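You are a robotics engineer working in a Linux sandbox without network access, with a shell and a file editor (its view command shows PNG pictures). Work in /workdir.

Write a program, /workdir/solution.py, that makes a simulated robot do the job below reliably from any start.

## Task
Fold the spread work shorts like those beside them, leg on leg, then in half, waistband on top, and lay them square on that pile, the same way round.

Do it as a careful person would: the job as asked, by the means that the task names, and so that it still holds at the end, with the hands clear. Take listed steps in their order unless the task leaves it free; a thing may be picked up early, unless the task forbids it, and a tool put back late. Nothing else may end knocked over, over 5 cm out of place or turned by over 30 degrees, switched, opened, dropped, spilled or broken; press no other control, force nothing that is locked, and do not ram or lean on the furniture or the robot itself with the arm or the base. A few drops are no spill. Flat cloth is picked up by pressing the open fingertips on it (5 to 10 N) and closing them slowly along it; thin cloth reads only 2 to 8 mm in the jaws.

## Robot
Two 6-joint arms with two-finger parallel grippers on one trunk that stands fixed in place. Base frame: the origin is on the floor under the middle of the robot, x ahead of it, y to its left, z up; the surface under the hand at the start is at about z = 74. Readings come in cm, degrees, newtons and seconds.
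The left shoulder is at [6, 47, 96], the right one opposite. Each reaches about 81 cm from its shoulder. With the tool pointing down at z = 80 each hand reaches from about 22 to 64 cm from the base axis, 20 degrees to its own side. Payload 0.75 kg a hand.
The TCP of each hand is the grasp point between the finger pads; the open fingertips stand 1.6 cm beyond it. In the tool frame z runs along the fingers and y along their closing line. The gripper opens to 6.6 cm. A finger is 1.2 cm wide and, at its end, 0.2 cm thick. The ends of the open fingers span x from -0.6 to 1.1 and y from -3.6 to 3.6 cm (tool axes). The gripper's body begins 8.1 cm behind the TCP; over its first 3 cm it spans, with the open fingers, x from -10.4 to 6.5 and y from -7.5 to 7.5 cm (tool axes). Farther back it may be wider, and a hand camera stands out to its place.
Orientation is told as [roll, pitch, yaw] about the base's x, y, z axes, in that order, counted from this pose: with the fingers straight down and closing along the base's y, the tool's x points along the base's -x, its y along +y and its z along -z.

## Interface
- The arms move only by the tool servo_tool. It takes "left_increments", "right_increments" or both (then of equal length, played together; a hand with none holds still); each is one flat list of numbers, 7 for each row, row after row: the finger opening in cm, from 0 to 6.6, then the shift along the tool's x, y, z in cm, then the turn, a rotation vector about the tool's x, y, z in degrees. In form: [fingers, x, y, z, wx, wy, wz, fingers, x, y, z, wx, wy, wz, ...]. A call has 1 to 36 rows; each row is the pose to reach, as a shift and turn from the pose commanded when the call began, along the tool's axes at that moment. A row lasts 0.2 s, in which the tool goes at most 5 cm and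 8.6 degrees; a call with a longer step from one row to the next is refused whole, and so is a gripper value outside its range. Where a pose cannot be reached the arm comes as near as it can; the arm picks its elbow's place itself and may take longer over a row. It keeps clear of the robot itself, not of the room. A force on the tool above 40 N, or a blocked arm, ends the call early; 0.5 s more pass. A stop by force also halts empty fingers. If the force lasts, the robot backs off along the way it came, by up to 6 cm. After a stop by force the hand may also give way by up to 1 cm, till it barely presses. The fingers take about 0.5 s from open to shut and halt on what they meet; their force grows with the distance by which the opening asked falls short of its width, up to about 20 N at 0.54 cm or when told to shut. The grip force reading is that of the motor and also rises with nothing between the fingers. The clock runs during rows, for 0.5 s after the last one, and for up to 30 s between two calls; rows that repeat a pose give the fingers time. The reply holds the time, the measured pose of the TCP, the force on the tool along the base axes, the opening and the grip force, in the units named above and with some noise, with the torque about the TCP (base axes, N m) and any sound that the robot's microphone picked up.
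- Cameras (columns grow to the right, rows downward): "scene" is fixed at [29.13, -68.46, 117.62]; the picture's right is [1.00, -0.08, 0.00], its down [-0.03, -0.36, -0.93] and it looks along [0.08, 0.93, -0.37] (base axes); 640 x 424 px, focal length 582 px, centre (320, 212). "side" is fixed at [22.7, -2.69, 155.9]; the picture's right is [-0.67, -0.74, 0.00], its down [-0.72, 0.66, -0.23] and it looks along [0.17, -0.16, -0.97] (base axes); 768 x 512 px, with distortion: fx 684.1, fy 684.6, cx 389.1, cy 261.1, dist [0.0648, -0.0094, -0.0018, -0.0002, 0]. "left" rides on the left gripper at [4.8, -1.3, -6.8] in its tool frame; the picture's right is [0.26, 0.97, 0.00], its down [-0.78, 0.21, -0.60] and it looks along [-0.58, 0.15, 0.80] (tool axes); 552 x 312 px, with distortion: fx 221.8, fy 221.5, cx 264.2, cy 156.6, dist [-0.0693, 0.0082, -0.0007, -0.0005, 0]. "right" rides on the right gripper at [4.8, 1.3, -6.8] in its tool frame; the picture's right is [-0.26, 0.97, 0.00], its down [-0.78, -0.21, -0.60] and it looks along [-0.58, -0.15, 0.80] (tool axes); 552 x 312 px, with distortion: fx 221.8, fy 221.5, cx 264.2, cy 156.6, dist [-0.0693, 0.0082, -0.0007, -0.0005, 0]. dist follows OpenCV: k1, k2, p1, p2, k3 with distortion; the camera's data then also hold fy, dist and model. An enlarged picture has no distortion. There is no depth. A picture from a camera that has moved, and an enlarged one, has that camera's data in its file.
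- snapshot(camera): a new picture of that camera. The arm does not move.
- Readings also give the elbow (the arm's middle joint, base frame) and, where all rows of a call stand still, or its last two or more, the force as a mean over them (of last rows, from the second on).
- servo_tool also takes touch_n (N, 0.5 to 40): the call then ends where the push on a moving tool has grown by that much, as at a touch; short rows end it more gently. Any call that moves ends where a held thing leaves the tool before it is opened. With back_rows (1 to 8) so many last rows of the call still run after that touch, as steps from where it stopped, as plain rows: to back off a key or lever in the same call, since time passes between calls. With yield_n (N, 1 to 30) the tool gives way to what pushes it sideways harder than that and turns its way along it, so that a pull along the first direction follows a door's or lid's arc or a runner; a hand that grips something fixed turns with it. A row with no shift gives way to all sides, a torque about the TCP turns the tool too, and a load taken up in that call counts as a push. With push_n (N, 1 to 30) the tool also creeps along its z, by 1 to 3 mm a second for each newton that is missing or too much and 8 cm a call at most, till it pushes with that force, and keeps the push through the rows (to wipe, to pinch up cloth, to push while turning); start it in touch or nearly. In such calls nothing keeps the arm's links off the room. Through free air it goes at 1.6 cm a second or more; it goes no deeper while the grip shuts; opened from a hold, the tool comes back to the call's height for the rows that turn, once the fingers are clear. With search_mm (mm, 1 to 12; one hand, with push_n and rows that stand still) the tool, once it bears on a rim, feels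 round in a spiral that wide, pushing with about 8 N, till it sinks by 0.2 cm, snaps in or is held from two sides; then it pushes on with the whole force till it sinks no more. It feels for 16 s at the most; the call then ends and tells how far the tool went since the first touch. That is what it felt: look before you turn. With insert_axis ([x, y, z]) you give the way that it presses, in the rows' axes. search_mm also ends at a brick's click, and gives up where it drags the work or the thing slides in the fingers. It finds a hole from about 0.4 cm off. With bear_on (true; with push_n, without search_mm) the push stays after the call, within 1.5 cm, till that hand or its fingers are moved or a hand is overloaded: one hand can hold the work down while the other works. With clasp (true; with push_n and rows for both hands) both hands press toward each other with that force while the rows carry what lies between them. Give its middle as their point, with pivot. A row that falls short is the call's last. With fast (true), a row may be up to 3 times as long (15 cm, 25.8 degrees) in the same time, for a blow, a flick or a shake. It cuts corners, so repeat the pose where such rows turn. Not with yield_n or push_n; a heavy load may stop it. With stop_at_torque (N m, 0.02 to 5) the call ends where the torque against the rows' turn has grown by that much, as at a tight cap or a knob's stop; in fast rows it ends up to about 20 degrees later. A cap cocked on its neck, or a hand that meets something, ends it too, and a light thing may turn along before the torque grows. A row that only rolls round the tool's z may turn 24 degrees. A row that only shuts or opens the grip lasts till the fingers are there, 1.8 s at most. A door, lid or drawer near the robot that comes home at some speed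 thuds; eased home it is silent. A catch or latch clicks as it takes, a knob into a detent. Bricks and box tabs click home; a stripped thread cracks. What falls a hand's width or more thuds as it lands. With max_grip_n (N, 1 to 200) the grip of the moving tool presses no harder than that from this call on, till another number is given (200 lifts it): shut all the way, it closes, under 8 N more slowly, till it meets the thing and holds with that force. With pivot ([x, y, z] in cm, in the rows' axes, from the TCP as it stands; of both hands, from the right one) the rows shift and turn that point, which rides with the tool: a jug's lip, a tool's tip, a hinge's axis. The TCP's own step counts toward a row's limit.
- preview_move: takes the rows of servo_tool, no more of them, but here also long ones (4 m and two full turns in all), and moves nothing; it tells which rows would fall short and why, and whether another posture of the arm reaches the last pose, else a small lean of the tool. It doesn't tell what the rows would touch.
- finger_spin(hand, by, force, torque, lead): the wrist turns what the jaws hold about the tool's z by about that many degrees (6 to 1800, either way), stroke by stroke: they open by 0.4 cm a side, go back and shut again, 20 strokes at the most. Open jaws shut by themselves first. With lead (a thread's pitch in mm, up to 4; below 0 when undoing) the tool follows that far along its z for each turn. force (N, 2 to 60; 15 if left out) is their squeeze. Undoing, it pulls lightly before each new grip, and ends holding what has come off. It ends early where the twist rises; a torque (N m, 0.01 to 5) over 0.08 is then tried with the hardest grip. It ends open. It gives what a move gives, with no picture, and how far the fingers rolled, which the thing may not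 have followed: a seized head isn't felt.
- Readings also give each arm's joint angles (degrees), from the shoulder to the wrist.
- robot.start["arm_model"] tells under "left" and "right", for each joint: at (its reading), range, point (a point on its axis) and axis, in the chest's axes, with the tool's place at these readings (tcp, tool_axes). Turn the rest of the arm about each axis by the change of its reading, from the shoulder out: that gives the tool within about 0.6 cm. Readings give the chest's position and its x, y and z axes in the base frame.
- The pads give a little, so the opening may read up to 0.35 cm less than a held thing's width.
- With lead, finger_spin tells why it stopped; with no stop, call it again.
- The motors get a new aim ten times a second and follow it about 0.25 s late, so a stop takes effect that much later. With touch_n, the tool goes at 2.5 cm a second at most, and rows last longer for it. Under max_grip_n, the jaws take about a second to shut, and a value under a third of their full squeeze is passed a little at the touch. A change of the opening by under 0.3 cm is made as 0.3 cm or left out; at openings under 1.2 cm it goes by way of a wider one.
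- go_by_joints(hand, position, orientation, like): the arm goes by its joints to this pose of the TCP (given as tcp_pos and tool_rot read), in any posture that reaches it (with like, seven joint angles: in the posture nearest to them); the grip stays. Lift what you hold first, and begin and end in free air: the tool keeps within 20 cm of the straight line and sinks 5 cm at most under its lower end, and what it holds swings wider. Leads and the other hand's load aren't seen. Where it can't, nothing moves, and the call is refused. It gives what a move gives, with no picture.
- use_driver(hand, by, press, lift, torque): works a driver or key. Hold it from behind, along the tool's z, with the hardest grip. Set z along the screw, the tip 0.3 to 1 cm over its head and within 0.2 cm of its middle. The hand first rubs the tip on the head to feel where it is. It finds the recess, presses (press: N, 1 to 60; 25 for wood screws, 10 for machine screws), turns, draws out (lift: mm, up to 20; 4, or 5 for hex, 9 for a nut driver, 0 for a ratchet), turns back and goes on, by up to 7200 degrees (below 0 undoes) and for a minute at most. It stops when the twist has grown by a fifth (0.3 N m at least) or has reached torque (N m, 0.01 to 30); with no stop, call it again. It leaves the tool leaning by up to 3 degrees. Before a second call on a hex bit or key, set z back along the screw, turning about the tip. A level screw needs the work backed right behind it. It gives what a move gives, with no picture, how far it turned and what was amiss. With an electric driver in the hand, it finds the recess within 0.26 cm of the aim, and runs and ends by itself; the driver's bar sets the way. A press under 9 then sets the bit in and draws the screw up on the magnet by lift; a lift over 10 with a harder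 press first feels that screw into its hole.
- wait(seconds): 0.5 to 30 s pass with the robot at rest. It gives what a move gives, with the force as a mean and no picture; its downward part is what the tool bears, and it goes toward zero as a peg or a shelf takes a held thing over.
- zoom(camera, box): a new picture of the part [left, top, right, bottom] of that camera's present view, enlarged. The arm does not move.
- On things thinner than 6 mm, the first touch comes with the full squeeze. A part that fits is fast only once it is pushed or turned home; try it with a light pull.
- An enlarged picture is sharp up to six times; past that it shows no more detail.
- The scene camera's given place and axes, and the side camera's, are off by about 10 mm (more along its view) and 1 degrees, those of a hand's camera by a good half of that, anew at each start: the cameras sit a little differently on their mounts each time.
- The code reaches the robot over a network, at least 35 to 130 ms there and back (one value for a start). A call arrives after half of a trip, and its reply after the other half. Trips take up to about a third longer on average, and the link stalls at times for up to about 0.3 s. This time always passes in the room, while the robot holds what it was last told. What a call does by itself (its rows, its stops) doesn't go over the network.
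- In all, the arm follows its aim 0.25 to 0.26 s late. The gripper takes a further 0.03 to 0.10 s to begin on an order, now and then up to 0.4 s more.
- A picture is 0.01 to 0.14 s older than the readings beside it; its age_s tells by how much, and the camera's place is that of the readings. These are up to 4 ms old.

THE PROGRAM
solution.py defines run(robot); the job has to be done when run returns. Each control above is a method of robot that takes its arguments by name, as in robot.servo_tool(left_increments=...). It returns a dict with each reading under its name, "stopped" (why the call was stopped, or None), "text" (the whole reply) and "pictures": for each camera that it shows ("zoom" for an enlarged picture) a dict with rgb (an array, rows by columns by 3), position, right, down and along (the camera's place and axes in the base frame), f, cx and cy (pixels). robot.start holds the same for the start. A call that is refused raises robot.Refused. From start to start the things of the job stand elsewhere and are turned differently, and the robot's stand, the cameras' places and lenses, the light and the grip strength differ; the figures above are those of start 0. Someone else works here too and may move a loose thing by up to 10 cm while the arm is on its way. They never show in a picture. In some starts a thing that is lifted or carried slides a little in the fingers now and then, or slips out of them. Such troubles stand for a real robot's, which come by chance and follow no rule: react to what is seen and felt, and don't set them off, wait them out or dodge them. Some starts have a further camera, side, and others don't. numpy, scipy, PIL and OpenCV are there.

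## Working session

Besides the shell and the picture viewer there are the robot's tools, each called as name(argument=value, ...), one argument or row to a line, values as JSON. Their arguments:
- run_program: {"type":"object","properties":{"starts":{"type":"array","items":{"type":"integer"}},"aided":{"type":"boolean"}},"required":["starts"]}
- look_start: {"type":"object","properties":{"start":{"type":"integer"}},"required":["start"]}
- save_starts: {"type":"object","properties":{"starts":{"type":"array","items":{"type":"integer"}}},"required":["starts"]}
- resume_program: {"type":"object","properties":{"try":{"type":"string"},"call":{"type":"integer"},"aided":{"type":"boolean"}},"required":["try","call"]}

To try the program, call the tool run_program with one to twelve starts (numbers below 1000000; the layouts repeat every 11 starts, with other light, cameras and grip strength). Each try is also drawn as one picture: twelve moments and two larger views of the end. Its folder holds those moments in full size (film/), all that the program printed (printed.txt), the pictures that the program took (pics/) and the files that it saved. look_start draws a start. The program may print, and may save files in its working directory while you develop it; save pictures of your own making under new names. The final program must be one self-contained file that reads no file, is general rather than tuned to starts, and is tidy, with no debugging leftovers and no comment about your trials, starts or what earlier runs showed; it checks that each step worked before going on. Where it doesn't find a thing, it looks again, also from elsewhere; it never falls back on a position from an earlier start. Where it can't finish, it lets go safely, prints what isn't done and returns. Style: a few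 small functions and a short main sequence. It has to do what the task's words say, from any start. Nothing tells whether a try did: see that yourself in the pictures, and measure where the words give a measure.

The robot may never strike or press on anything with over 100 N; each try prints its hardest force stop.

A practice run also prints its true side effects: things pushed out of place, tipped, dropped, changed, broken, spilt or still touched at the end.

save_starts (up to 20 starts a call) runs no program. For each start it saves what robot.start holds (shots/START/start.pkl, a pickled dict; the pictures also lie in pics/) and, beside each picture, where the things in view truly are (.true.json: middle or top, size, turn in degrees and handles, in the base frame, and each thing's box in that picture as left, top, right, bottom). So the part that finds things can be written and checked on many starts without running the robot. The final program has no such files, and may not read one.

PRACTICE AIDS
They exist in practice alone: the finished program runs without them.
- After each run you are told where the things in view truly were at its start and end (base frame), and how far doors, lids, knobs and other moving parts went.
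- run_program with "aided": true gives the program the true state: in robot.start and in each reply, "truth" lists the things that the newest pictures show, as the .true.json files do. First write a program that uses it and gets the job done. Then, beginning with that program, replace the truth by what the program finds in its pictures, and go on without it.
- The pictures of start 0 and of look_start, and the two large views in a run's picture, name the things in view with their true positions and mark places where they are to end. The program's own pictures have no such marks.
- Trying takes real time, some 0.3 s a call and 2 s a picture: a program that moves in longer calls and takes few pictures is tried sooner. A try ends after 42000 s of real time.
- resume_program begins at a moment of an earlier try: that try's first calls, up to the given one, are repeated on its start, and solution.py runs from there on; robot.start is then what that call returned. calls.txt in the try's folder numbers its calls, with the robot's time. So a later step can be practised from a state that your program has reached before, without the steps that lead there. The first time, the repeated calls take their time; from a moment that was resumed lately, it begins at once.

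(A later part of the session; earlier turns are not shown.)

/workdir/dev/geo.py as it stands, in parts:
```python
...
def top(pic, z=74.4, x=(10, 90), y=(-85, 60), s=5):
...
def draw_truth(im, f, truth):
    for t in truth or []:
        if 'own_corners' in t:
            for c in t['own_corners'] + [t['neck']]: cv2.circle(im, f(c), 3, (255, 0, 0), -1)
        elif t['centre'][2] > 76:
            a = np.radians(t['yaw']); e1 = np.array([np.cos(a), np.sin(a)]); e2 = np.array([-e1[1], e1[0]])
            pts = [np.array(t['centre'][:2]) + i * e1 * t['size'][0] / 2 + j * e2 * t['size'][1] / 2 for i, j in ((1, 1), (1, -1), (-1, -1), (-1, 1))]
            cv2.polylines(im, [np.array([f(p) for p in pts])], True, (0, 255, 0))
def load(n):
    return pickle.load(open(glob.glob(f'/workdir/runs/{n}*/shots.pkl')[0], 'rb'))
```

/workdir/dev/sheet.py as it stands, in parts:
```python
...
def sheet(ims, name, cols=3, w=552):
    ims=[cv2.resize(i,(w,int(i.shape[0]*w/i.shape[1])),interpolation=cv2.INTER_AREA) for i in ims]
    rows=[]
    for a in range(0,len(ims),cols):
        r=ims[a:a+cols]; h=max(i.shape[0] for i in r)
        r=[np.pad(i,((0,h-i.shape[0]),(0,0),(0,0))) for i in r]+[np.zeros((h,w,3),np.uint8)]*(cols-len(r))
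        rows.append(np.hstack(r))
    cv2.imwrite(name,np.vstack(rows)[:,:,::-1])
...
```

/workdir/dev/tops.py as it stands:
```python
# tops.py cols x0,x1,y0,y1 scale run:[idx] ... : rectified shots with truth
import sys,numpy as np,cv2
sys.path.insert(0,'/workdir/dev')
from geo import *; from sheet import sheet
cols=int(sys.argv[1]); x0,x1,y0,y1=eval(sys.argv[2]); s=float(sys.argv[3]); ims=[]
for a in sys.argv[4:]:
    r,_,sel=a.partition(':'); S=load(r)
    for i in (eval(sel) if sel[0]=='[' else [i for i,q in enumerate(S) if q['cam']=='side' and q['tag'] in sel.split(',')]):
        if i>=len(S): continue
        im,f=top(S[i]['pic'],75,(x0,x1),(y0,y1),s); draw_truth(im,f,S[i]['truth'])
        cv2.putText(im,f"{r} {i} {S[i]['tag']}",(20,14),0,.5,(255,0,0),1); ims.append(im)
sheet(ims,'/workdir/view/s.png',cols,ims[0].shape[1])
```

View /workdir/start0/pics/000_side.png

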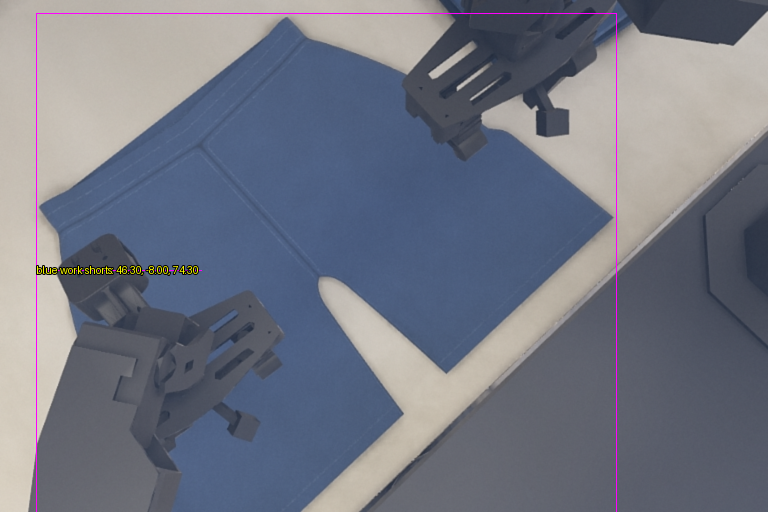

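View /workdir/start0/pics/000_scene.png

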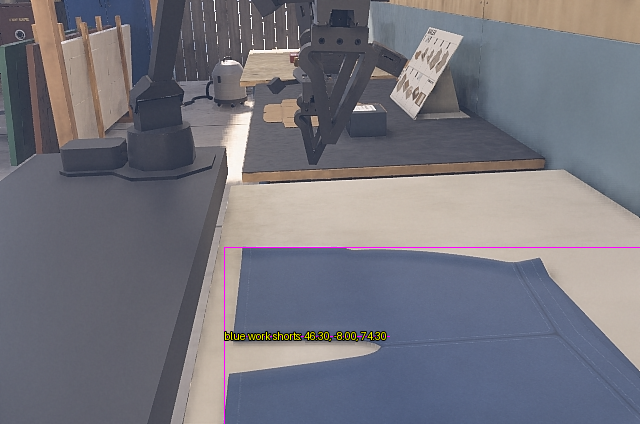

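```bash
cd /workdir && python3 dev/tops.py 3 10,95,-80,65 3.6 "011_start7:[1,3,4,6,7,8,11,12,13,14,15,16,17,19]"; cat runs/011_start7/log.txt | cut -c1-260
```

```text
start 7
pile {'name': 'folded blue shorts', 'centre': [49.8, -45.9, 76.4], 'size': [31.7, 27.8, 1.6], 'yaw': -109.0, 'tilt': 0, 'foot_top_z': [75.6, 77.2]}
[near] t=7.0 left p=[45.4 25.  76.4] cmd-p=[ 0.6 -0.   0.5] rot=[ -0.5   0.8 -60. ] dR=[-0.4 -0.8 -0. ] F=[-5.3  1.7  2.6] gap=6.6
[touched] t=8.8 left p=[45.8 24.9 75.8] cmd-p=[0.6 0.1 1.1] rot=[ -0.5   0.8 -60.1] dR=[-0.4 -0.8  0.1] F=[-9.9  4.5  9.2] gap=6.6
[slid] t=11.4 left p=[45.3 44.3 75.8] cmd-p=[-0.3  1.2 -0.4] rot=[ -0.1  -0.3 -60.6] dR=[0.3 0.1 0.6] F=[ 6.2 -5.4  7.3] gap=6.6
shifted {'centre': [45.8, 26.1, 74.2], 'top_z': 75.7, 'own_corners': [[22.2, 57.4, 74.2], [22.2, -5.6, 74.5], [69.2, 5.8, 74.5], [70.1, 45.3, 75.0]], 'lies_open': 1.0, 'neck': [69.7, 25.7, 74.2]}
[near] t=15.2 left p=[67.  42.1 76.5] cmd-p=[0.4 0.2 0.4] rot=[ -0.4 -10.7 -37.1] dR=[-0.4 -1.2  0.1] F=[-3.1 -0.5  2.4] gap=4.5
[touched] t=18.6 left p=[67.1 41.8 76. ] cmd-p=[-1.  -1.1  0.8] rot=[  0.8 -12.7 -36.2] dR=[-0.2  1.1 -1.1] F=[12.9  2.7  8.9] gap=0.45
nipped {'centre': [46.7, 26.5, 74.2], 'top_z': 75.5, 'own_corners': [[23.3, 57.8, 74.3], [22.3, -4.7, 74.4], [70.4, 6.5, 74.5], [68.9, 43.4, 74.8]], 'lies_open': 1.0, 'neck': [70.6, 26.3, 74.2]}
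[carried] t=23.6 left p=[65.8 12.2 77.3] cmd-p=[ 0.  -0.5  1.3] rot=[  2.9 -31.1 -35.7] dR=[-0.7 -1.  -0.1] F=[-8.4  4.9  3.9] gap=0.45
waist over {'centre': [49.1, 19.4, 74.6], 'top_z': 77.4, 'own_corners': [[45.2, 52.4, 74.5], [22.3, -4.7, 74.4], [70.4, 6.5, 74.6], [68.1, 13.4, 75.7]], 'lies_open': 0.74, 'neck': [70.6, 23.9, 76.1]}
first {'centre': [49.1, 19.4, 74.6], 'top_z': 77.2, 'own_corners': [[45.3, 52.4, 74.5], [22.3, -4.7, 74.4], [70.4, 6.4, 74.5], [69.5, 12.3, 75.5]], 'lies_open': 0.74, 'neck': [70.6, 23.9, 76.0]}
[near] t=35.6 left p=[44.  48.2 76.3] cmd-p=[0.6 0.  0.6] rot=[ -0.2   1.1 -10.2] dR=[ 0.  -1.1 -0. ] F=[-6.5 -0.1  3. ] gap=4.5
[touched] t=39.0 left p=[44.9 46.9 75.8] cmd-p=[-0.4 -0.9  1.1] rot=[ 0.4 -0.1 -9.6] dR=[-0.4  0.2 -0.6] F=[ 4.7  4.7 11.8] gap=0.45
nipped {'centre': [49.2, 19.7, 74.6], 'top_z': 77.2, 'own_corners': [[45.4, 48.6, 75.3], [22.3, -4.7, 74.4], [70.4, 6.4, 74.5], [69.2, 12.5, 75.5]], 'lies_open': 0.74, 'neck': [70.6, 24.0, 76.0]}
[carried] t=44.0 left p=[26.   0.8 77.7] cmd-p=[-0.2 -0.9  0.7] rot=[  1.4   1.1 -14.9] dR=[-1.6 -0.7 -0.1] F=[-3.9 11.3  2.5] gap=0.45
hem over {'centre': [46.0, 12.3, 74.7], 'top_z': 78.0, 'own_corners': [[26.6, 2.7, 76.7], [22.3, -4.7, 74.4], [70.4, 6.4, 74.5], [66.3, 6.3, 77.9]], 'lies_open': 0.5, 'neck': [70.5, 23.7, 76.2]}
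[swept] t=46.6 left p=[24.4 -8.8 85.2] cmd-p=[ 0.5 -0.3  1.2] rot=[  1.4   1.  -15.2] dR=[-1.6 -0.6  0.2] F=[-5.9 15.9 -0.3] gap=6.57
leg on leg {'centre': [46.0, 12.4, 74.6], 'top_z': 77.9, 'own_corners': [[23.2, -2.9, 77.3], [22.3, -4.7, 74.3], [70.4, 6.4, 74.5], [66.3, 6.3, 77.9]], 'lies_open': 0.5, 'neck': [70.5, 23.7, 76.2]}
[near] t=53.9 left p=[42.9 23.6 76.7] cmd-p=[-0.  -0.1  0.1] rot=[ -0.2 -24.7 -90.9] dR=[-0.3 -0.2 -0.1] F=[2.2 0.7 3.6] gap=4.95
[near] t=53.9 right p=[42.5 -0.2 76.9] cmd-p=[-0.1  0.3 -0. ] rot=[ 0.5 -9.4 88.4] dR=[ 0.6 -0.5  0.4] F=[1.1 0.9 3. ] gap=5.01
NOTE ['stopped in row 9 (left hand): the held thing left the tool; the commanded pose is now the measured one']
STOP stopped in row 9 (left hand): the held thing left the tool; the commanded pose is now the measured one
[touched] t=56.7 left p=[42.9 23.5 76.3] cmd-p=[0.  0.  0.5] rot=[ -0.1 -25.3 -90.9] dR=[-0.5 -0.8 -0. ] F=[ 1.4 -0.7  1.6] gap=2.49
[touched] t=56.7 right p=[42.5  0.3 75.8] cmd-p=[0.  0.  0.5] rot=[ -0.1 -10.2  88.6] dR=[ 0.8 -0.6  0. ] F=[5.9 7.6 1.4] gap=2.49
fold nipped {'centre': [46.0, 12.5, 74.6], 'top_z': 78.0, 'own_corners': [[24.3, -3.2, 77.2], [24.0, -5.0, 74.3], [69.8, 6.7, 74.5], [65.6, 6.8, 78.0]], 'lies_open': 0.48, 'neck': [69.5, 24.0, 76.4]}
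[lifted] t=59.5 left p=[ 49.3  22.9 105.2] cmd-p=[0.1 0.1 0.1] rot=[ 20.6 -10.9 -93.2] dR=[-0.6 -1.7  0.2] F=[-9.7  3.8 -5.3] gap=0.3
[lifted] t=59.5 right p=[ 48.9  -0.4 104. ] cmd-p=[ 0.2 -0.7  1.2] rot=[-20.6 -21.8  92.9] dR=[ 1.6 -1.9 -0.1] F=[11.8 14.4  2. ] gap=0.78
lifted {'centre': [49.4, 12.3, 91.7], 'top_z': 104.7, 'own_corners': [[44.1, -0.4, 84.8], [46.7, -4.1, 83.4], [49.4, 6.7, 76.0], [53.5, 7.3, 79.6]], 'lies_open': 0.08, 'neck': [54.7, 23.2, 77.5]}
[laid] t=66.0 left p=[34.8 13.9 79.1] cmd-p=[-0.3 -0.4 -0.1] rot=[ 16.3 -17.7 -92.8] dR=[-1.1 -0.5  0.2] F=[ 6.8 -7.7 -4.6] gap=0.27
[laid] t=66.0 right p=[ 34.8 -10.2  79.4] cmd-p=[ 0.  -0.1 -0.3] rot=[-5.6 -7.3 90.7] dR=[ 0.6 -0.6 -0.4] F=[ 7.2 10.1 -4.7] gap=0.75
laid {'centre': [45.4, 2.1, 75.1], 'top_z': 79.6, 'own_corners': [[47.2, -12.9, 74.1], [51.3, -15.6, 74.2], [61.6, -3.8, 74.4], [58.3, -3.2, 78.0]], 'lies_open': 0.3, 'neck': [61.5, 14.1, 76.3]}
left off {'centre': [45.3, 2.0, 75.1], 'top_z': 79.6, 'own_corners': [[47.2, -12.9, 74.1], [51.4, -15.6, 74.2], [61.6, -3.8, 74.4], [58.3, -3.4, 77.9]], 'lies_open': 0.31, 'neck': [61.4, 14.1, 76.2]}
[drag] t=72.7 right p=[ 56.  -18.6  83.2] cmd-p=[ 0.6 -0.1 -0.6] rot=[ -8.2   3.1 143.2] dR=[ 0.1 -1.4  0.1] F=[-13.5  -6.7   0.4] gap=0.69
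drag 0 {'centre': [51.4, -6.3, 75.5], 'top_z': 83.3, 'own_corners': [[64.0, -13.5, 74.1], [69.3, -11.6, 74.1], [65.5, 3.1, 74.4], [63.1, 0.8, 78.0]], 'lies_open': 0.29, 'neck': [50.8, 13.6, 76.2]}
[drag] t=75.3 right p=[ 58.6 -43.7  82.2] cmd-p=[ 0.4 -0.9  0.4] rot=[ -5.7   5.6 143.2] dR=[-0.8 -2.1 -0. ] F=[ 9.8  3.1 -3.6] gap=0.66
drag 1 {'centre': [57.8, -27.8, 76.5], 'top_z': 82.2, 'own_corners': [[70.3, -34.6, 74.1], [75.2, -34.5, 74.1], [73.0, -20.4, 74.4], [70.5, -22.3, 78.1]], 'lies_open': 0.3, 'neck': [59.7, -8.4, 76.2]}
[drag] t=77.5 right p=[ 61.1 -66.5  82.7] cmd-p=[ 0.2 -1.  -0.1] rot=[ -3.1   7.8 143.4] dR=[-1.3 -1.3 -0.1] F=[-16.    6.6   0.5] gap=0.66
drag 2 {'centre': [61.8, -51.0, 77.4], 'top_z': 82.7, 'own_corners': [[71.7, -58.6, 74.1], [78.1, -59.1, 74.1], [77.0, -45.2, 74.3], [74.9, -47.3, 77.7]], 'lies_open': 0.3, 'neck': [66.8, -32.0, 78.8]}
[drag] t=81.2 right p=[ 34.9 -51.8  83.4] cmd-p=[-0.  -0.1 -0.8] rot=[-9.1 -2.  71. ] dR=[-0.6 -0.6  0.1] F=[ 8.6 -3.5 -3.8] gap=0.63
drag 3 {'centre': [50.8, -52.5, 78.1], 'top_z': 83.4, 'own_corners': [[44.3, -62.6, 74.1], [43.7, -68.4, 74.1], [57.3, -67.0, 74.2], [55.6, -66.2, 77.3]], 'lies_open': 0.29, 'neck': [70.0, -54.7, 75.5]}
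end {'centre': [50.8, -52.7, 77.7], 'top_z': 80.6, 'own_corners': [[44.3, -62.7, 74.1], [44.2, -69.1, 74.2], [57.4, -67.0, 74.2], [56.0, -66.2, 77.0]], 'lies_open': 0.29, 'neck': [70.1, -54.6, 75.5]}
packet [ 60.5 -33.4] -62.01019761240591 goal [ 41.8 -26.4] -19.0
[near] t=89.3 right p=[ 52.4 -52.2  82.3] cmd-p=[ 0.1 -0.2 -0.9] rot=[  0.1   0.7 -42. ] dR=[-0.5 -0.5 -0. ] F=[-1.1  0.2  3.6] gap=6.6
[touched] t=91.0 right p=[ 52.6 -52.3  80.8] cmd-p=[-0.1 -0.3  0.6] rot=[  0.2   0.5 -42.1] dR=[-0.5 -0.2  0.1] F=[0.6 0.4 3.4] gap=6.6
[slid] t=94.2 right p=[ 49.8 -47.3  79.6] cmd-p=[-0.9  1.6  0.8] rot=[  0.1  -1.1 -13.8] dR=[0.1 1.1 1.8] F=[ 8.8 -5.5  6.6] gap=6.6
after slide {'centre': [50.5, -52.2, 77.7], 'top_z': 80.4, 'own_corners': [[44.3, -62.7, 74.1], [44.3, -69.3, 74.2], [57.7, -66.6, 74.3], [55.8, -64.8, 78.4]], 'lies_open': 0.3, 'neck': [69.0, -53.7, 75.9]}
packet [ 57.9 -32.4] -57.41178225516726 goal [ 41.8 -26.4] -19.0
[{'name': 'blue work shorts', 'centre': [50.5, -52.2, 77.7], 'corners': [[44.3, -69.3, 74.2], [69.5, -53.1, 75.5], [51.7, -35.3, 79.0], [31.9, -52.4, 77.6]], 'top_z': 80.4, 'own_corners': [[44.3, -62.7, 74.1], [44.3, -69.3, 74.2], [57.7, -66.6, 74.3], [55.8, -
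```

View /workdir/view/s.png

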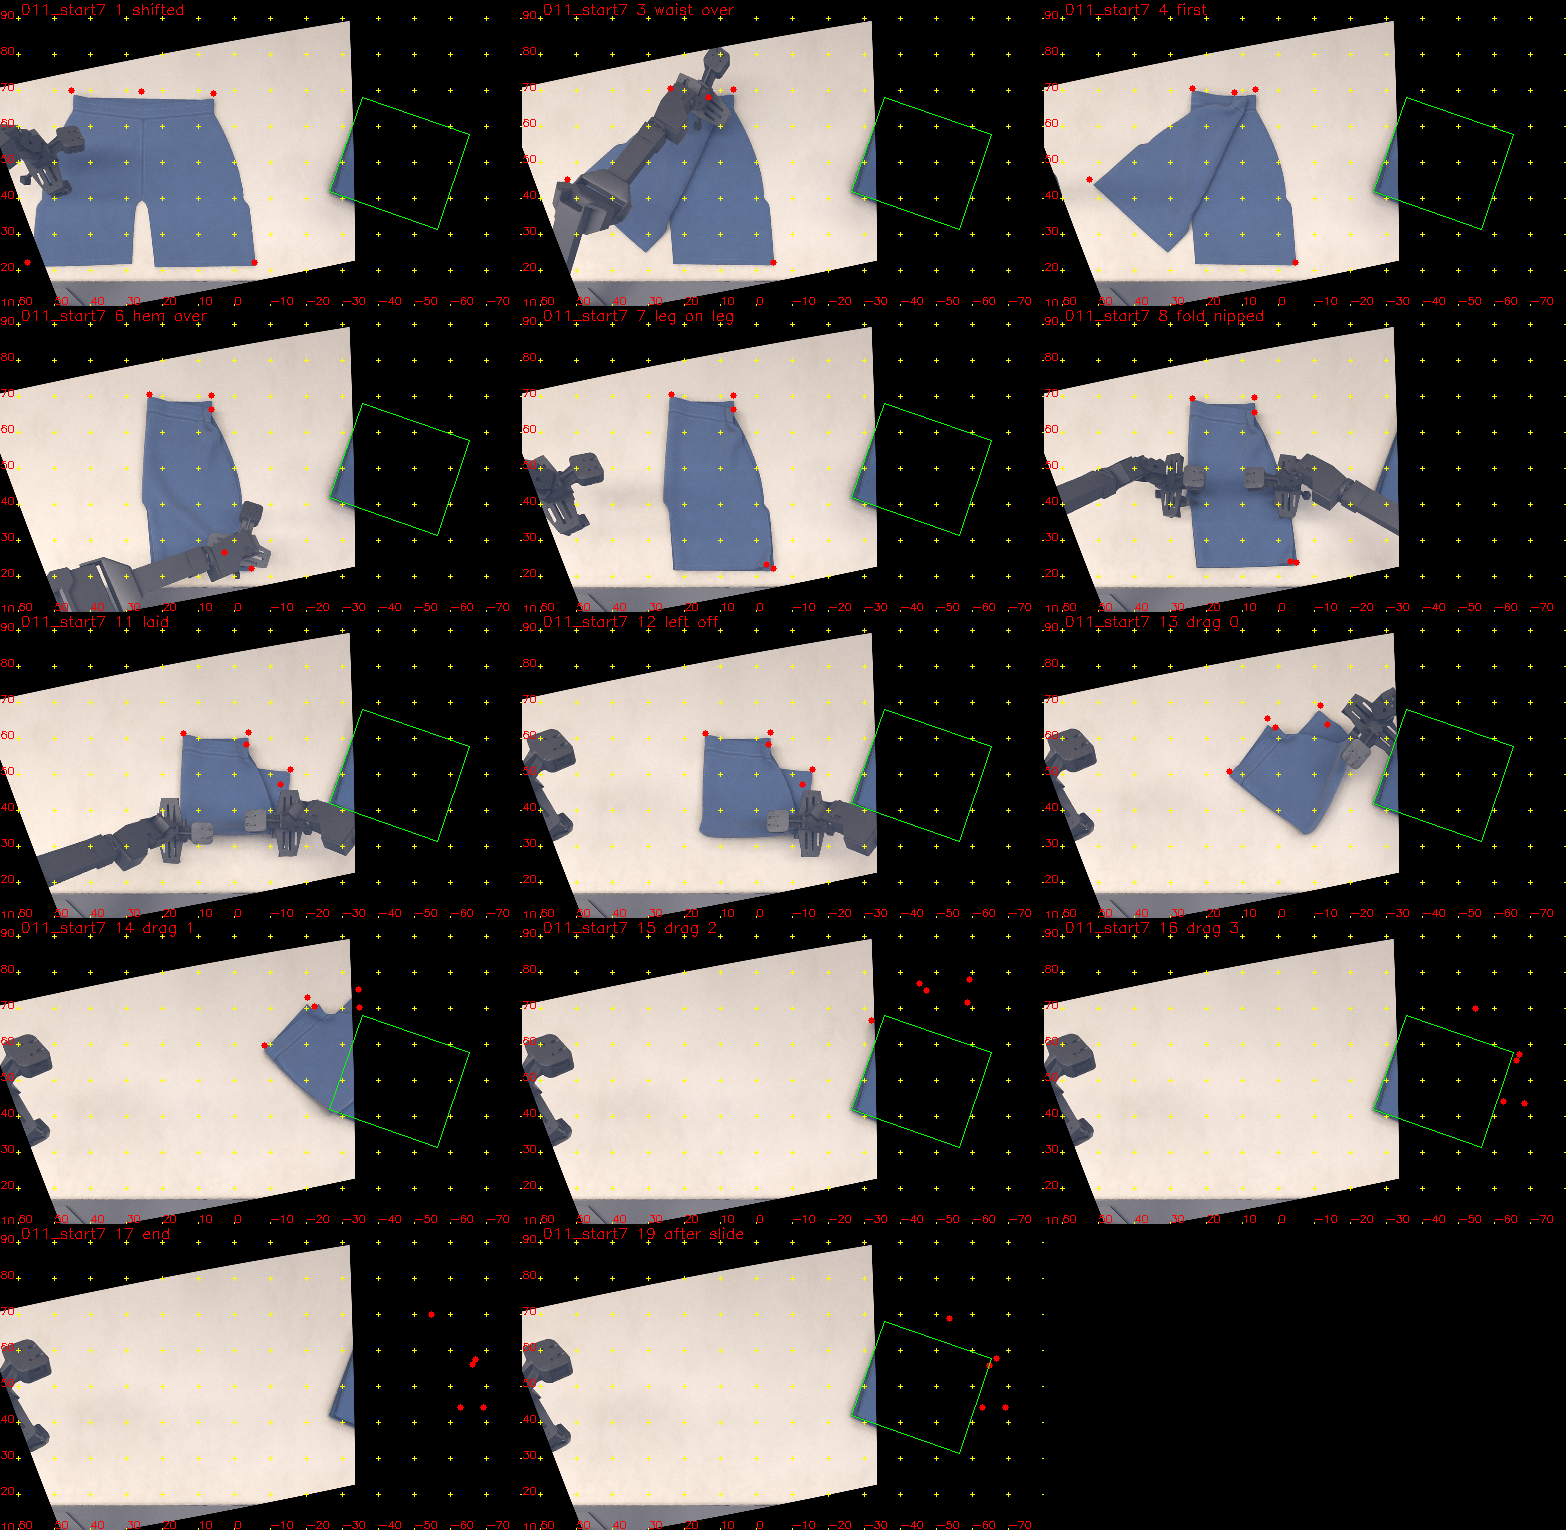

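```bash
cd /workdir && ls runs/011_start7/film runs/012_start7/film runs/012_start7/pics runs/013_start7/pics | head -80; python3 - <<'E'
import sys; sys.path.insert(0,'dev')
from geo import *; from sheet import sheet
ims=[]
for r in ('011_start7','011_start18','011_start29','011_start51','011_start62','011_start84'):
    S=load(r); q=[q for q in S if q['tag']=='leg on leg'][0]
    im,f=top(q['pic'],75,(18,76),(-10,32),9); draw_truth(im,f,q['truth']); ims.append(im)
    print(r,[t['own_corners'] for t in q['truth'] if 'own_corners' in t])
sheet(ims,'view/s.png',3,ims[0].shape[1])
E
```

```text
runs/011_start7/film:
00_0s.png
01_12s.png
02_19s.png
03_30s.png
04_43s.png
05_50s.png
06_60s.png
07_66s.png
08_81s.png
09_91s.png
10_98s.png
11_98s.png

runs/012_start7/film:
00_0s.png
01_7s.png
02_12s.png
03_19s.png
04_24s.png
05_30s.png
06_36s.png
07_43s.png
08_50s.png
09_59s.png
10_63s.png
11_63s.png

runs/012_start7/pics:
036_side.json
036_side.png
037_side.json
037_side.png
042_zoom.json
042_zoom.png
044_zoom.json
044_zoom.png
046_zoom.json
046_zoom.png
048_zoom.json
048_zoom.png
049_side.json
049_side.png
050_scene.json
050_scene.png

runs/013_start7/pics:
037_side.json
037_side.png
038_side.json
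038_side.png
043_zoom.json
043_zoom.png
045_zoom.json
045_zoom.png
047_zoom.json
047_zoom.png
050_zoom.json
050_zoom.png
051_side.json
051_side.png
052_scene.json
052_scene.png
011_start7 [[[23.2, -2.9, 77.3], [22.3, -4.7, 74.3], [70.4, 6.4, 74.5], [66.3, 6.3, 77.9]]]
011_start18 [[[26.2, 1.1, 77.3], [22.6, -4.7, 74.3], [70.7, 6.8, 74.5], [68.1, 7.6, 77.8]]]
011_start29 [[[25.6, -0.3, 78.5], [22.4, -4.7, 74.3], [70.1, 7.0, 74.5], [67.5, 8.4, 78.3]]]
011_start51 [[[23.2, -2.9, 77.1], [22.3, -4.4, 74.3], [70.4, 6.6, 74.4], [67.3, 5.9, 77.5]]]
011_start62 [[[23.1, -2.4, 76.6], [22.0, -4.4, 74.3], [70.1, 6.3, 74.5], [66.7, 7.8, 77.7]]]
011_start84 [[[25.2, -3.0, 77.6], [22.5, -4.7, 74.3], [70.6, 6.4, 74.4], [67.4, 5.8, 77.9]]]
```

View /workdir/view/s.png

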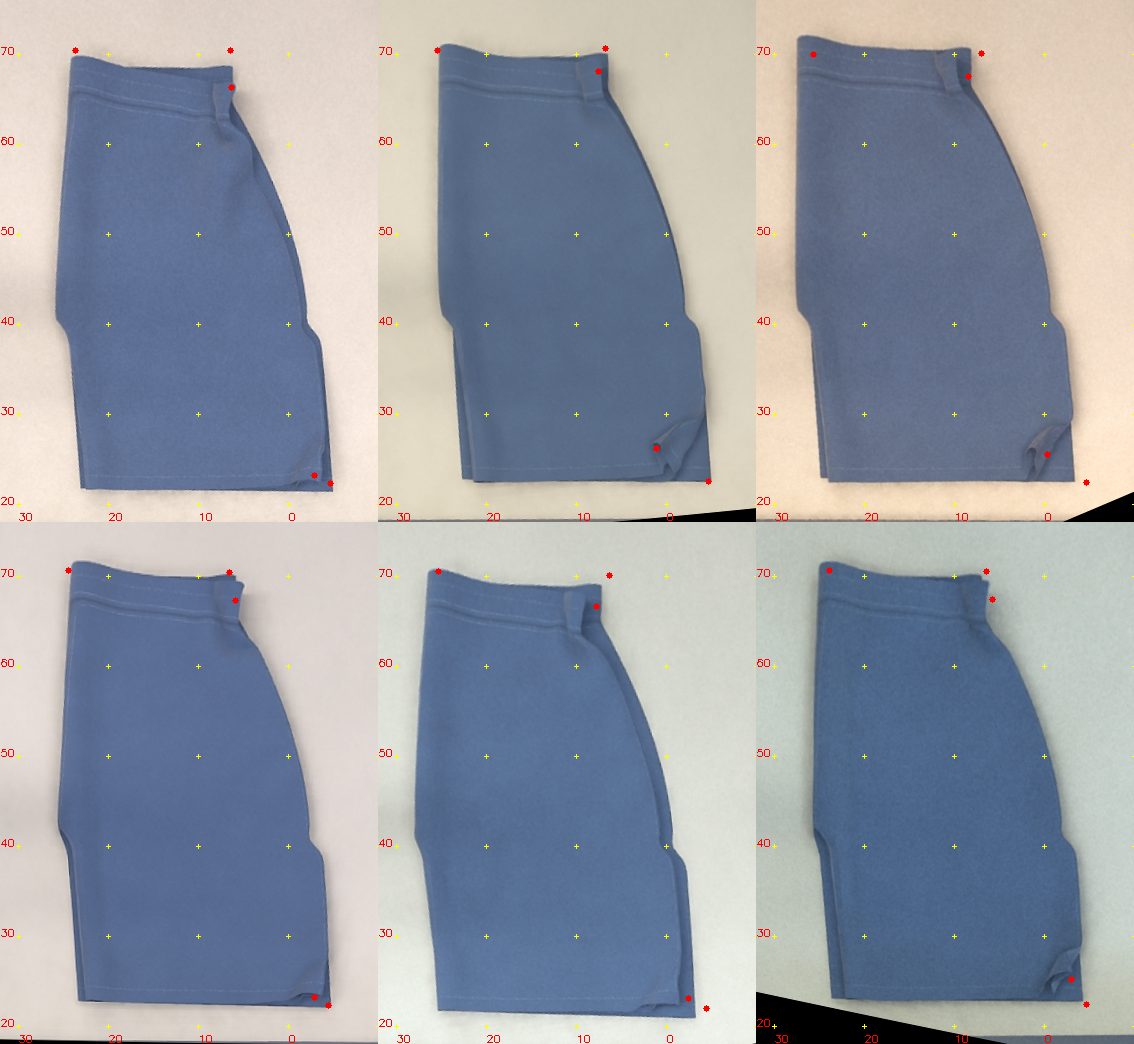

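View /workdir/runs/011_start7/film.png

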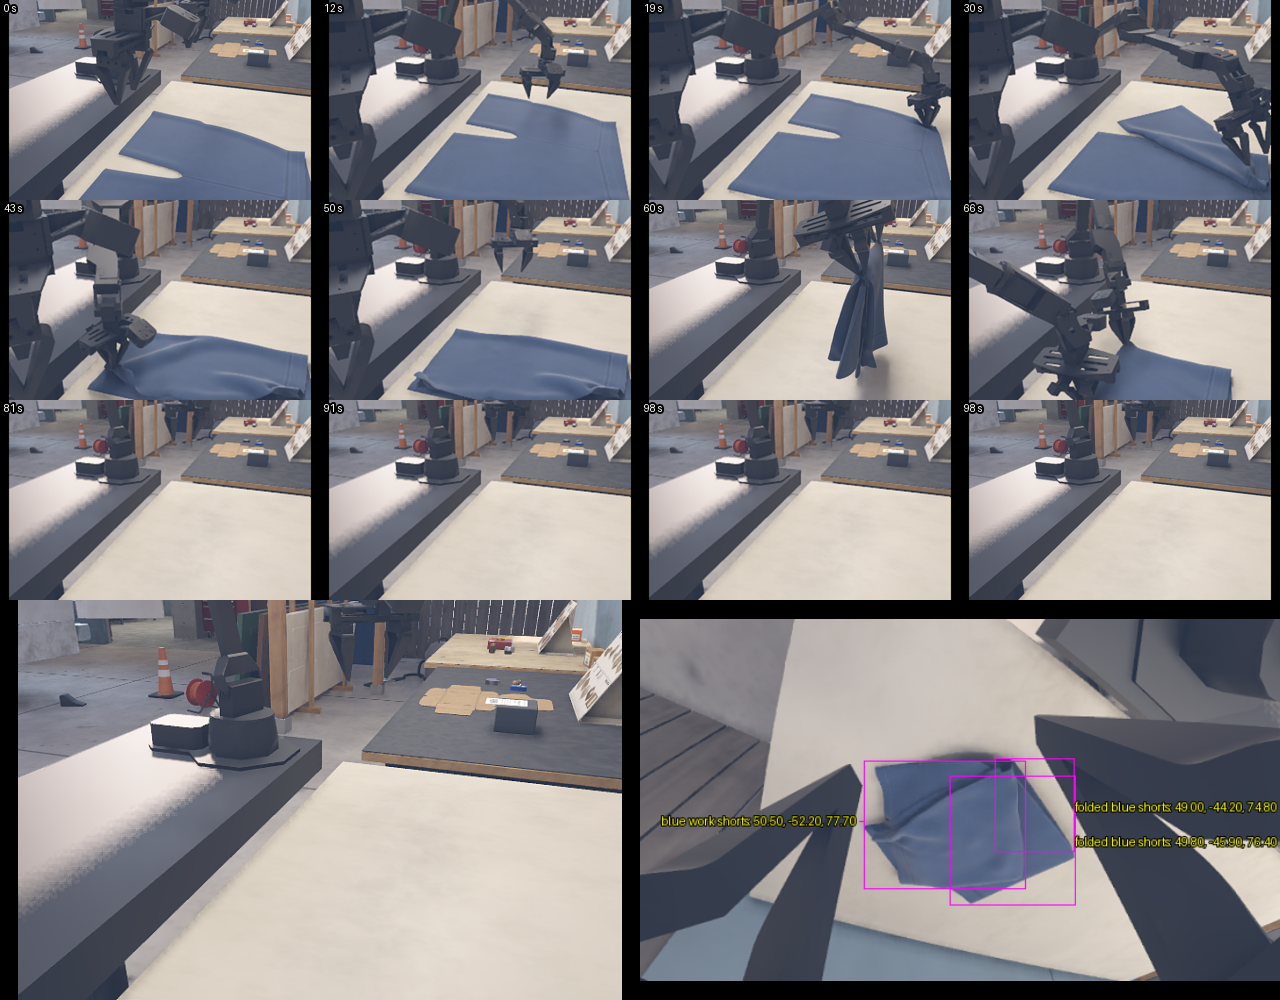

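```bash
cd /workdir && cat > dev/drag0.py <<'E'
import numpy as np, cv2
from scipy.optimize import least_squares
def unit(a): return np.array([np.cos(np.radians(a)), np.sin(np.radians(a))])
def heading(d): return np.degrees(np.arctan2(d[1], d[0]))
def frame(O, th):
    A, N = unit(th), unit(th + 90)
    return lambda u, v: np.asarray(O) + u * A + v * N
HALF=np.array([(19,0),(18.2,1.1),(16.3,1.9),(0.1,3.6),(0,31.7),(16.8,30.4),(19.2,28.7),(23.9,28.3),(29.8,26.7),(35.5,24.5),(40,22.3),(43.8,20.1),(48,19.7),(47.8,0)],np.float32)
def body(s=2.5):
    g=np.array([(u,v) for u in np.arange(1.25,48,s) for v in np.arange(1.25,32,s) if cv2.pointPolygonTest(HALF,(float(u),float(v)),False)>0])
    return (np.abs(g[:,0]-20)-1.5)+1j*(25.8-g[:,1])
Z=body()
def sig(x): return .5+.5*np.tanh(x/2)
def step(th,B,v,pile,par):
    """th (n,), B, v complex (n,)"""
    r0,k,grow=par[:3]
    r=Z*np.exp(1j*th)[:,None]; q=(r+B[:,None]-pile[0])*np.exp(-1j*pile[1])
    on=sig(13.9+grow-np.abs(q.real))*sig(15.85+grow-np.abs(q.imag))
    w=sig((np.abs(Z)-r0)/1.5)*(1+(k-1)*on)
    om=np.zeros(len(th)); sp=np.abs(v)[:,None]+1e-9
    for _ in range(8):
        a=w/(np.abs(v[:,None]+1j*om[:,None]*r)+.05*sp)
        om=-(a*(np.conj(1j*r)*v[:,None]).real).sum(1)/(a*np.abs(r)**2).sum(1)
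    return om
def sim(path,th0,pile,par):
    th=np.full(len(path),th0); out=[th]
    for a,b in zip(path.T[:-1],path.T[1:]):
        o=step(th,a,b-a,pile,par); th=th+step(th+o/2,(a+b)/2,b-a,pile,par); out.append(th)
    return np.array(out).T
if __name__=='__main__':
    Pc,psi=np.array([49.8,-45.9]),-19; G=frame(frame(Pc,psi)(-13.9,15.85),psi)
    B0=np.array([34.9,-9.9]); L=26; dg=42; B1=G(2,-3.8-22.5)
    X0, X1 = B0 + L * unit(dg), B1 + L * unit(psi + dg); a = heading(X0 - X1) - dg
    way = [(X0, a * s) for s in np.linspace(0, 1, 10)] + [(X0 + (X1 - X0) * s, a) for s in np.linspace(0, 1, 18)] + [(X1, a + (psi - a) * s) for s in np.linspace(0, 1, 14)]
    P=np.array([complex(*(X-L*unit(y+dg))) for X,y in way]); print(P[[9,19,27,41]])
    necks=np.array([50.8+13.6j,59.7-8.4j,66.8-32j,70-54.7j]); Bs=np.array([56-18.6j,58.6-43.7j,61.1-66.5j,34.9-51.8j])
    print(np.abs(necks-Bs),np.degrees(np.angle(necks-Bs))-42.2)
    for par in [(r0,k,g) for r0 in (3,8,13) for k in (1,2,4) for g in (1,)]:
        print(par,np.degrees(sim(P[None],0.,(complex(*Pc),np.radians(psi)),par))[0,[9,19,27,41]].round(1))
E
python3 dev/drag0.py
```

```text
[56.77401688-18.37703201j 59.34563583-44.44780557j
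 61.63151935-67.62182651j 35.14614174-51.90640808j]
[32.61717339 35.31713465 34.96769938 35.21959682] [ 56.97353544  46.01515668  38.41848984 -46.92311179]
(3, 1, 1) [ 59.5  50.1  47.8 -33.3]
(3, 2, 1) [ 59.5  49.1  44.2 -38.4]
(3, 4, 1) [ 59.5  47.5  41.  -43.3]
(8, 1, 1) [ 58.6  49.7  47.4 -32.5]
(8, 2, 1) [ 58.6  48.7  43.9 -37.5]
(8, 4, 1) [ 58.6  47.1  40.7 -42.3]
(13, 1, 1) [ 56.5  48.8  46.7 -30.4]
(13, 2, 1) [ 56.5  47.9  43.4 -35. ]
(13, 4, 1) [ 56.5  46.6  40.4 -39.6]
```

```bash
cd /workdir && cat > dev/drag1.py <<'E'
import sys; sys.path.insert(0,'dev')
from drag0 import *
np.set_printoptions(precision=0,suppress=True,linewidth=220)
PILES={1:(55.5,-39.8,15),2:(49.2,-42.6,-15),3:(41.8,-58.3,12),4:(52,-43.3,1),6:(41.3,-52.9,4),7:(49.8,-45.9,-19),8:(43.8,-64.2,1),9:(43.6,-47.4,-7),10:(40.9,-44.2,-9)}
def poly(pts,n=14):
    t=np.linspace(0,1,n+1)[1:]
    return np.hstack([pts[0][:,None]]+[a[:,None]+(b-a)[:,None]*t for a,b in zip(pts[:-1],pts[1:])])
if __name__=='__main__':
  for L in (7,1,8,10):
    x,y,psi=PILES[L]; pile=(complex(x,y),np.radians(psi)); e=np.exp(1j*pile[1]); B1=pile[0]+e*complex(-12.4,-10.2); B0=35-9.5j
    al=np.arange(20,111,10.); print('layout',L,'B1',np.round(B1),'alpha',al)
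    for d in (20,30,40,50):
        Q=B1+d*e*np.exp(1j*np.radians(al)); P=poly([np.full(len(Q),B0),Q,np.full(len(Q),B1)])
        R=[np.degrees(sim(P,0.,pile,(10,k,1))[:,-1])-psi for k in (3,8)]
        print(d,(R[0]+R[1])/2,'sens',R[1]-R[0],'r',np.abs(Q-(6-47j)))
E
python3 dev/drag1.py
```

```text
layout 7 B1 (35-52j) alpha [ 20.  30.  40.  50.  60.  70.  80.  90. 100. 110.]
20 [26. 26. 28. 32. 37. 43. 48. 54. 59. 64.] sens [-1. -2. -2. -1.  1.  3.  4.  6.  7.  8.] r [49. 48. 48. 46. 45. 43. 41. 38. 35. 32.]
30 [ 8. 11. 17. 24. 31. 38. 45. 52. 58. 64.] sens [-5. -5. -4. -2.  1.  3.  5.  6.  7.  8.] r [59. 58. 57. 56. 54. 51. 48. 45. 42. 38.]
40 [-5.  3. 11. 20. 27. 35. 43. 50. 57. 64.] sens [-7. -5. -3. -1.  1.  3.  5.  6.  7.  8.] r [69. 68. 67. 65. 63. 60. 57. 53. 50. 45.]
50 [-13.  -3.   8.  17.  25.  33.  42.  50.  57.  64.] sens [-7. -5. -2.  0.  2.  3.  5.  6.  7.  8.] r [79. 78. 77. 75. 72. 69. 66. 62. 58. 53.]
layout 1 B1 (46-53j) alpha [ 20.  30.  40.  50.  60.  70.  80.  90. 100. 110.]
20 [ 6.  9. 13. 18. 25. 31. 37. 43. 49. 55.] sens [-1. -1. -0.  1.  2.  4.  6.  7.  9. 10.] r [57. 55. 53. 50. 47. 44. 41. 37. 34. 31.]
30 [-7. -1.  6. 13. 21. 28. 36. 43. 50. 57.] sens [-4. -3. -1.  1.  3.  4.  6.  7.  9. 10.] r [66. 63. 60. 57. 53. 49. 45. 40. 35. 30.]
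40 [-15.  -6.   2.  11.  19.  27.  35.  43.  51.  58.] sens [-6. -3. -1.  1.  3.  4.  6.  7.  9. 10.] r [75. 72. 69. 65. 60. 55. 50. 44. 38. 32.]
50 [-20. -10.  -0.   9.  18.  27.  35.  43.  51.  59.] sens [-5. -3. -0.  1.  3.  5.  6.  7.  9.  9.] r [84. 81. 77. 73. 68. 63. 57. 50. 44. 37.]
layout 8 B1 (32-75j) alpha [ 20.  30.  40.  50.  60.  70.  80.  90. 100. 110.]
20 [ 4.  8. 13. 19. 26. 33. 39. 46. 52. 58.] sens [-2. -1. -1.  0.  2.  4.  5.  7.  8.  9.] r [49. 46. 43. 40. 37. 33. 30. 26. 23. 20.]
30 [-9. -2.  6. 15. 23. 31. 39. 46. 54. 61.] sens [-4. -3. -1.  1.  2.  4.  5.  7.  8.  9.] r [56. 53. 49. 45. 40. 35. 30. 25. 20. 15.]
40 [-17.  -7.   2.  12.  21.  29.  38.  46.  55.  62.] sens [-6. -3. -1.  1.  3.  4.  5.  7.  8.  9.] r [64. 60. 56. 51. 46. 40. 34. 28. 21. 15.]
50 [-22. -11.  -0.  10.  19.  29.  38.  47.  55.  63.] sens [-5. -3. -0.  1.  3.  4.  5.  7.  8.  8.] r [73. 68. 64. 58. 52. 46. 40. 33. 27. 21.]
layout 10 B1 (27-52j) alpha [ 20.  30.  40.  50.  60.  70.  80.  90. 100. 110.]
20 [ 9. 11. 15. 21. 27. 33. 39. 45. 51. 56.] sens [-1. -1. -1.  0.  2.  4.  5.  7.  8. 10.] r [41. 40. 39. 37. 35. 33. 31. 28. 25. 22.]
30 [-4.  2.  9. 16. 24. 31. 38. 45. 52. 58.] sens [-4. -3. -2.  0.  2.  4.  5.  7.  8. 10.] r [51. 49. 48. 46. 44. 41. 38. 35. 32. 29.]
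40 [-13.  -4.   5.  13.  21.  29.  37.  45.  53.  60.] sens [-6. -4. -1.  1.  2.  4.  5.  7.  8.  9.] r [60. 59. 57. 55. 53. 50. 47. 44. 40. 36.]
50 [-18.  -8.   2.  11.  20.  29.  37.  45.  53.  61.] sens [-6. -3. -1.  1.  3.  4.  6.  7.  8.  9.] r [70. 69. 67. 65. 62. 59. 56. 53. 49. 45.]
```

```bash
cd /workdir && python3 - <<'E'
import sys; sys.path.insert(0,'dev')
from geo import *; from sheet import sheet
S=load('014_start9'); ims=[]
for i in (0,1,3,4,5,7,8,31,32,33,34,35):
    q=S[i]; h=q['cam']; im=q['pic']['rgb'].copy()
    cv2.putText(im,f"{i} {h} {np.round(q['state'][h+'_tcp_pos'])} {np.round(q['state'][h+'_tool_rot'])}",(4,18),0,.5,(255,0,0),1); ims.append(im)
sheet(ims,'view/s.png',3,552)
E
```

```text
(no output)
```

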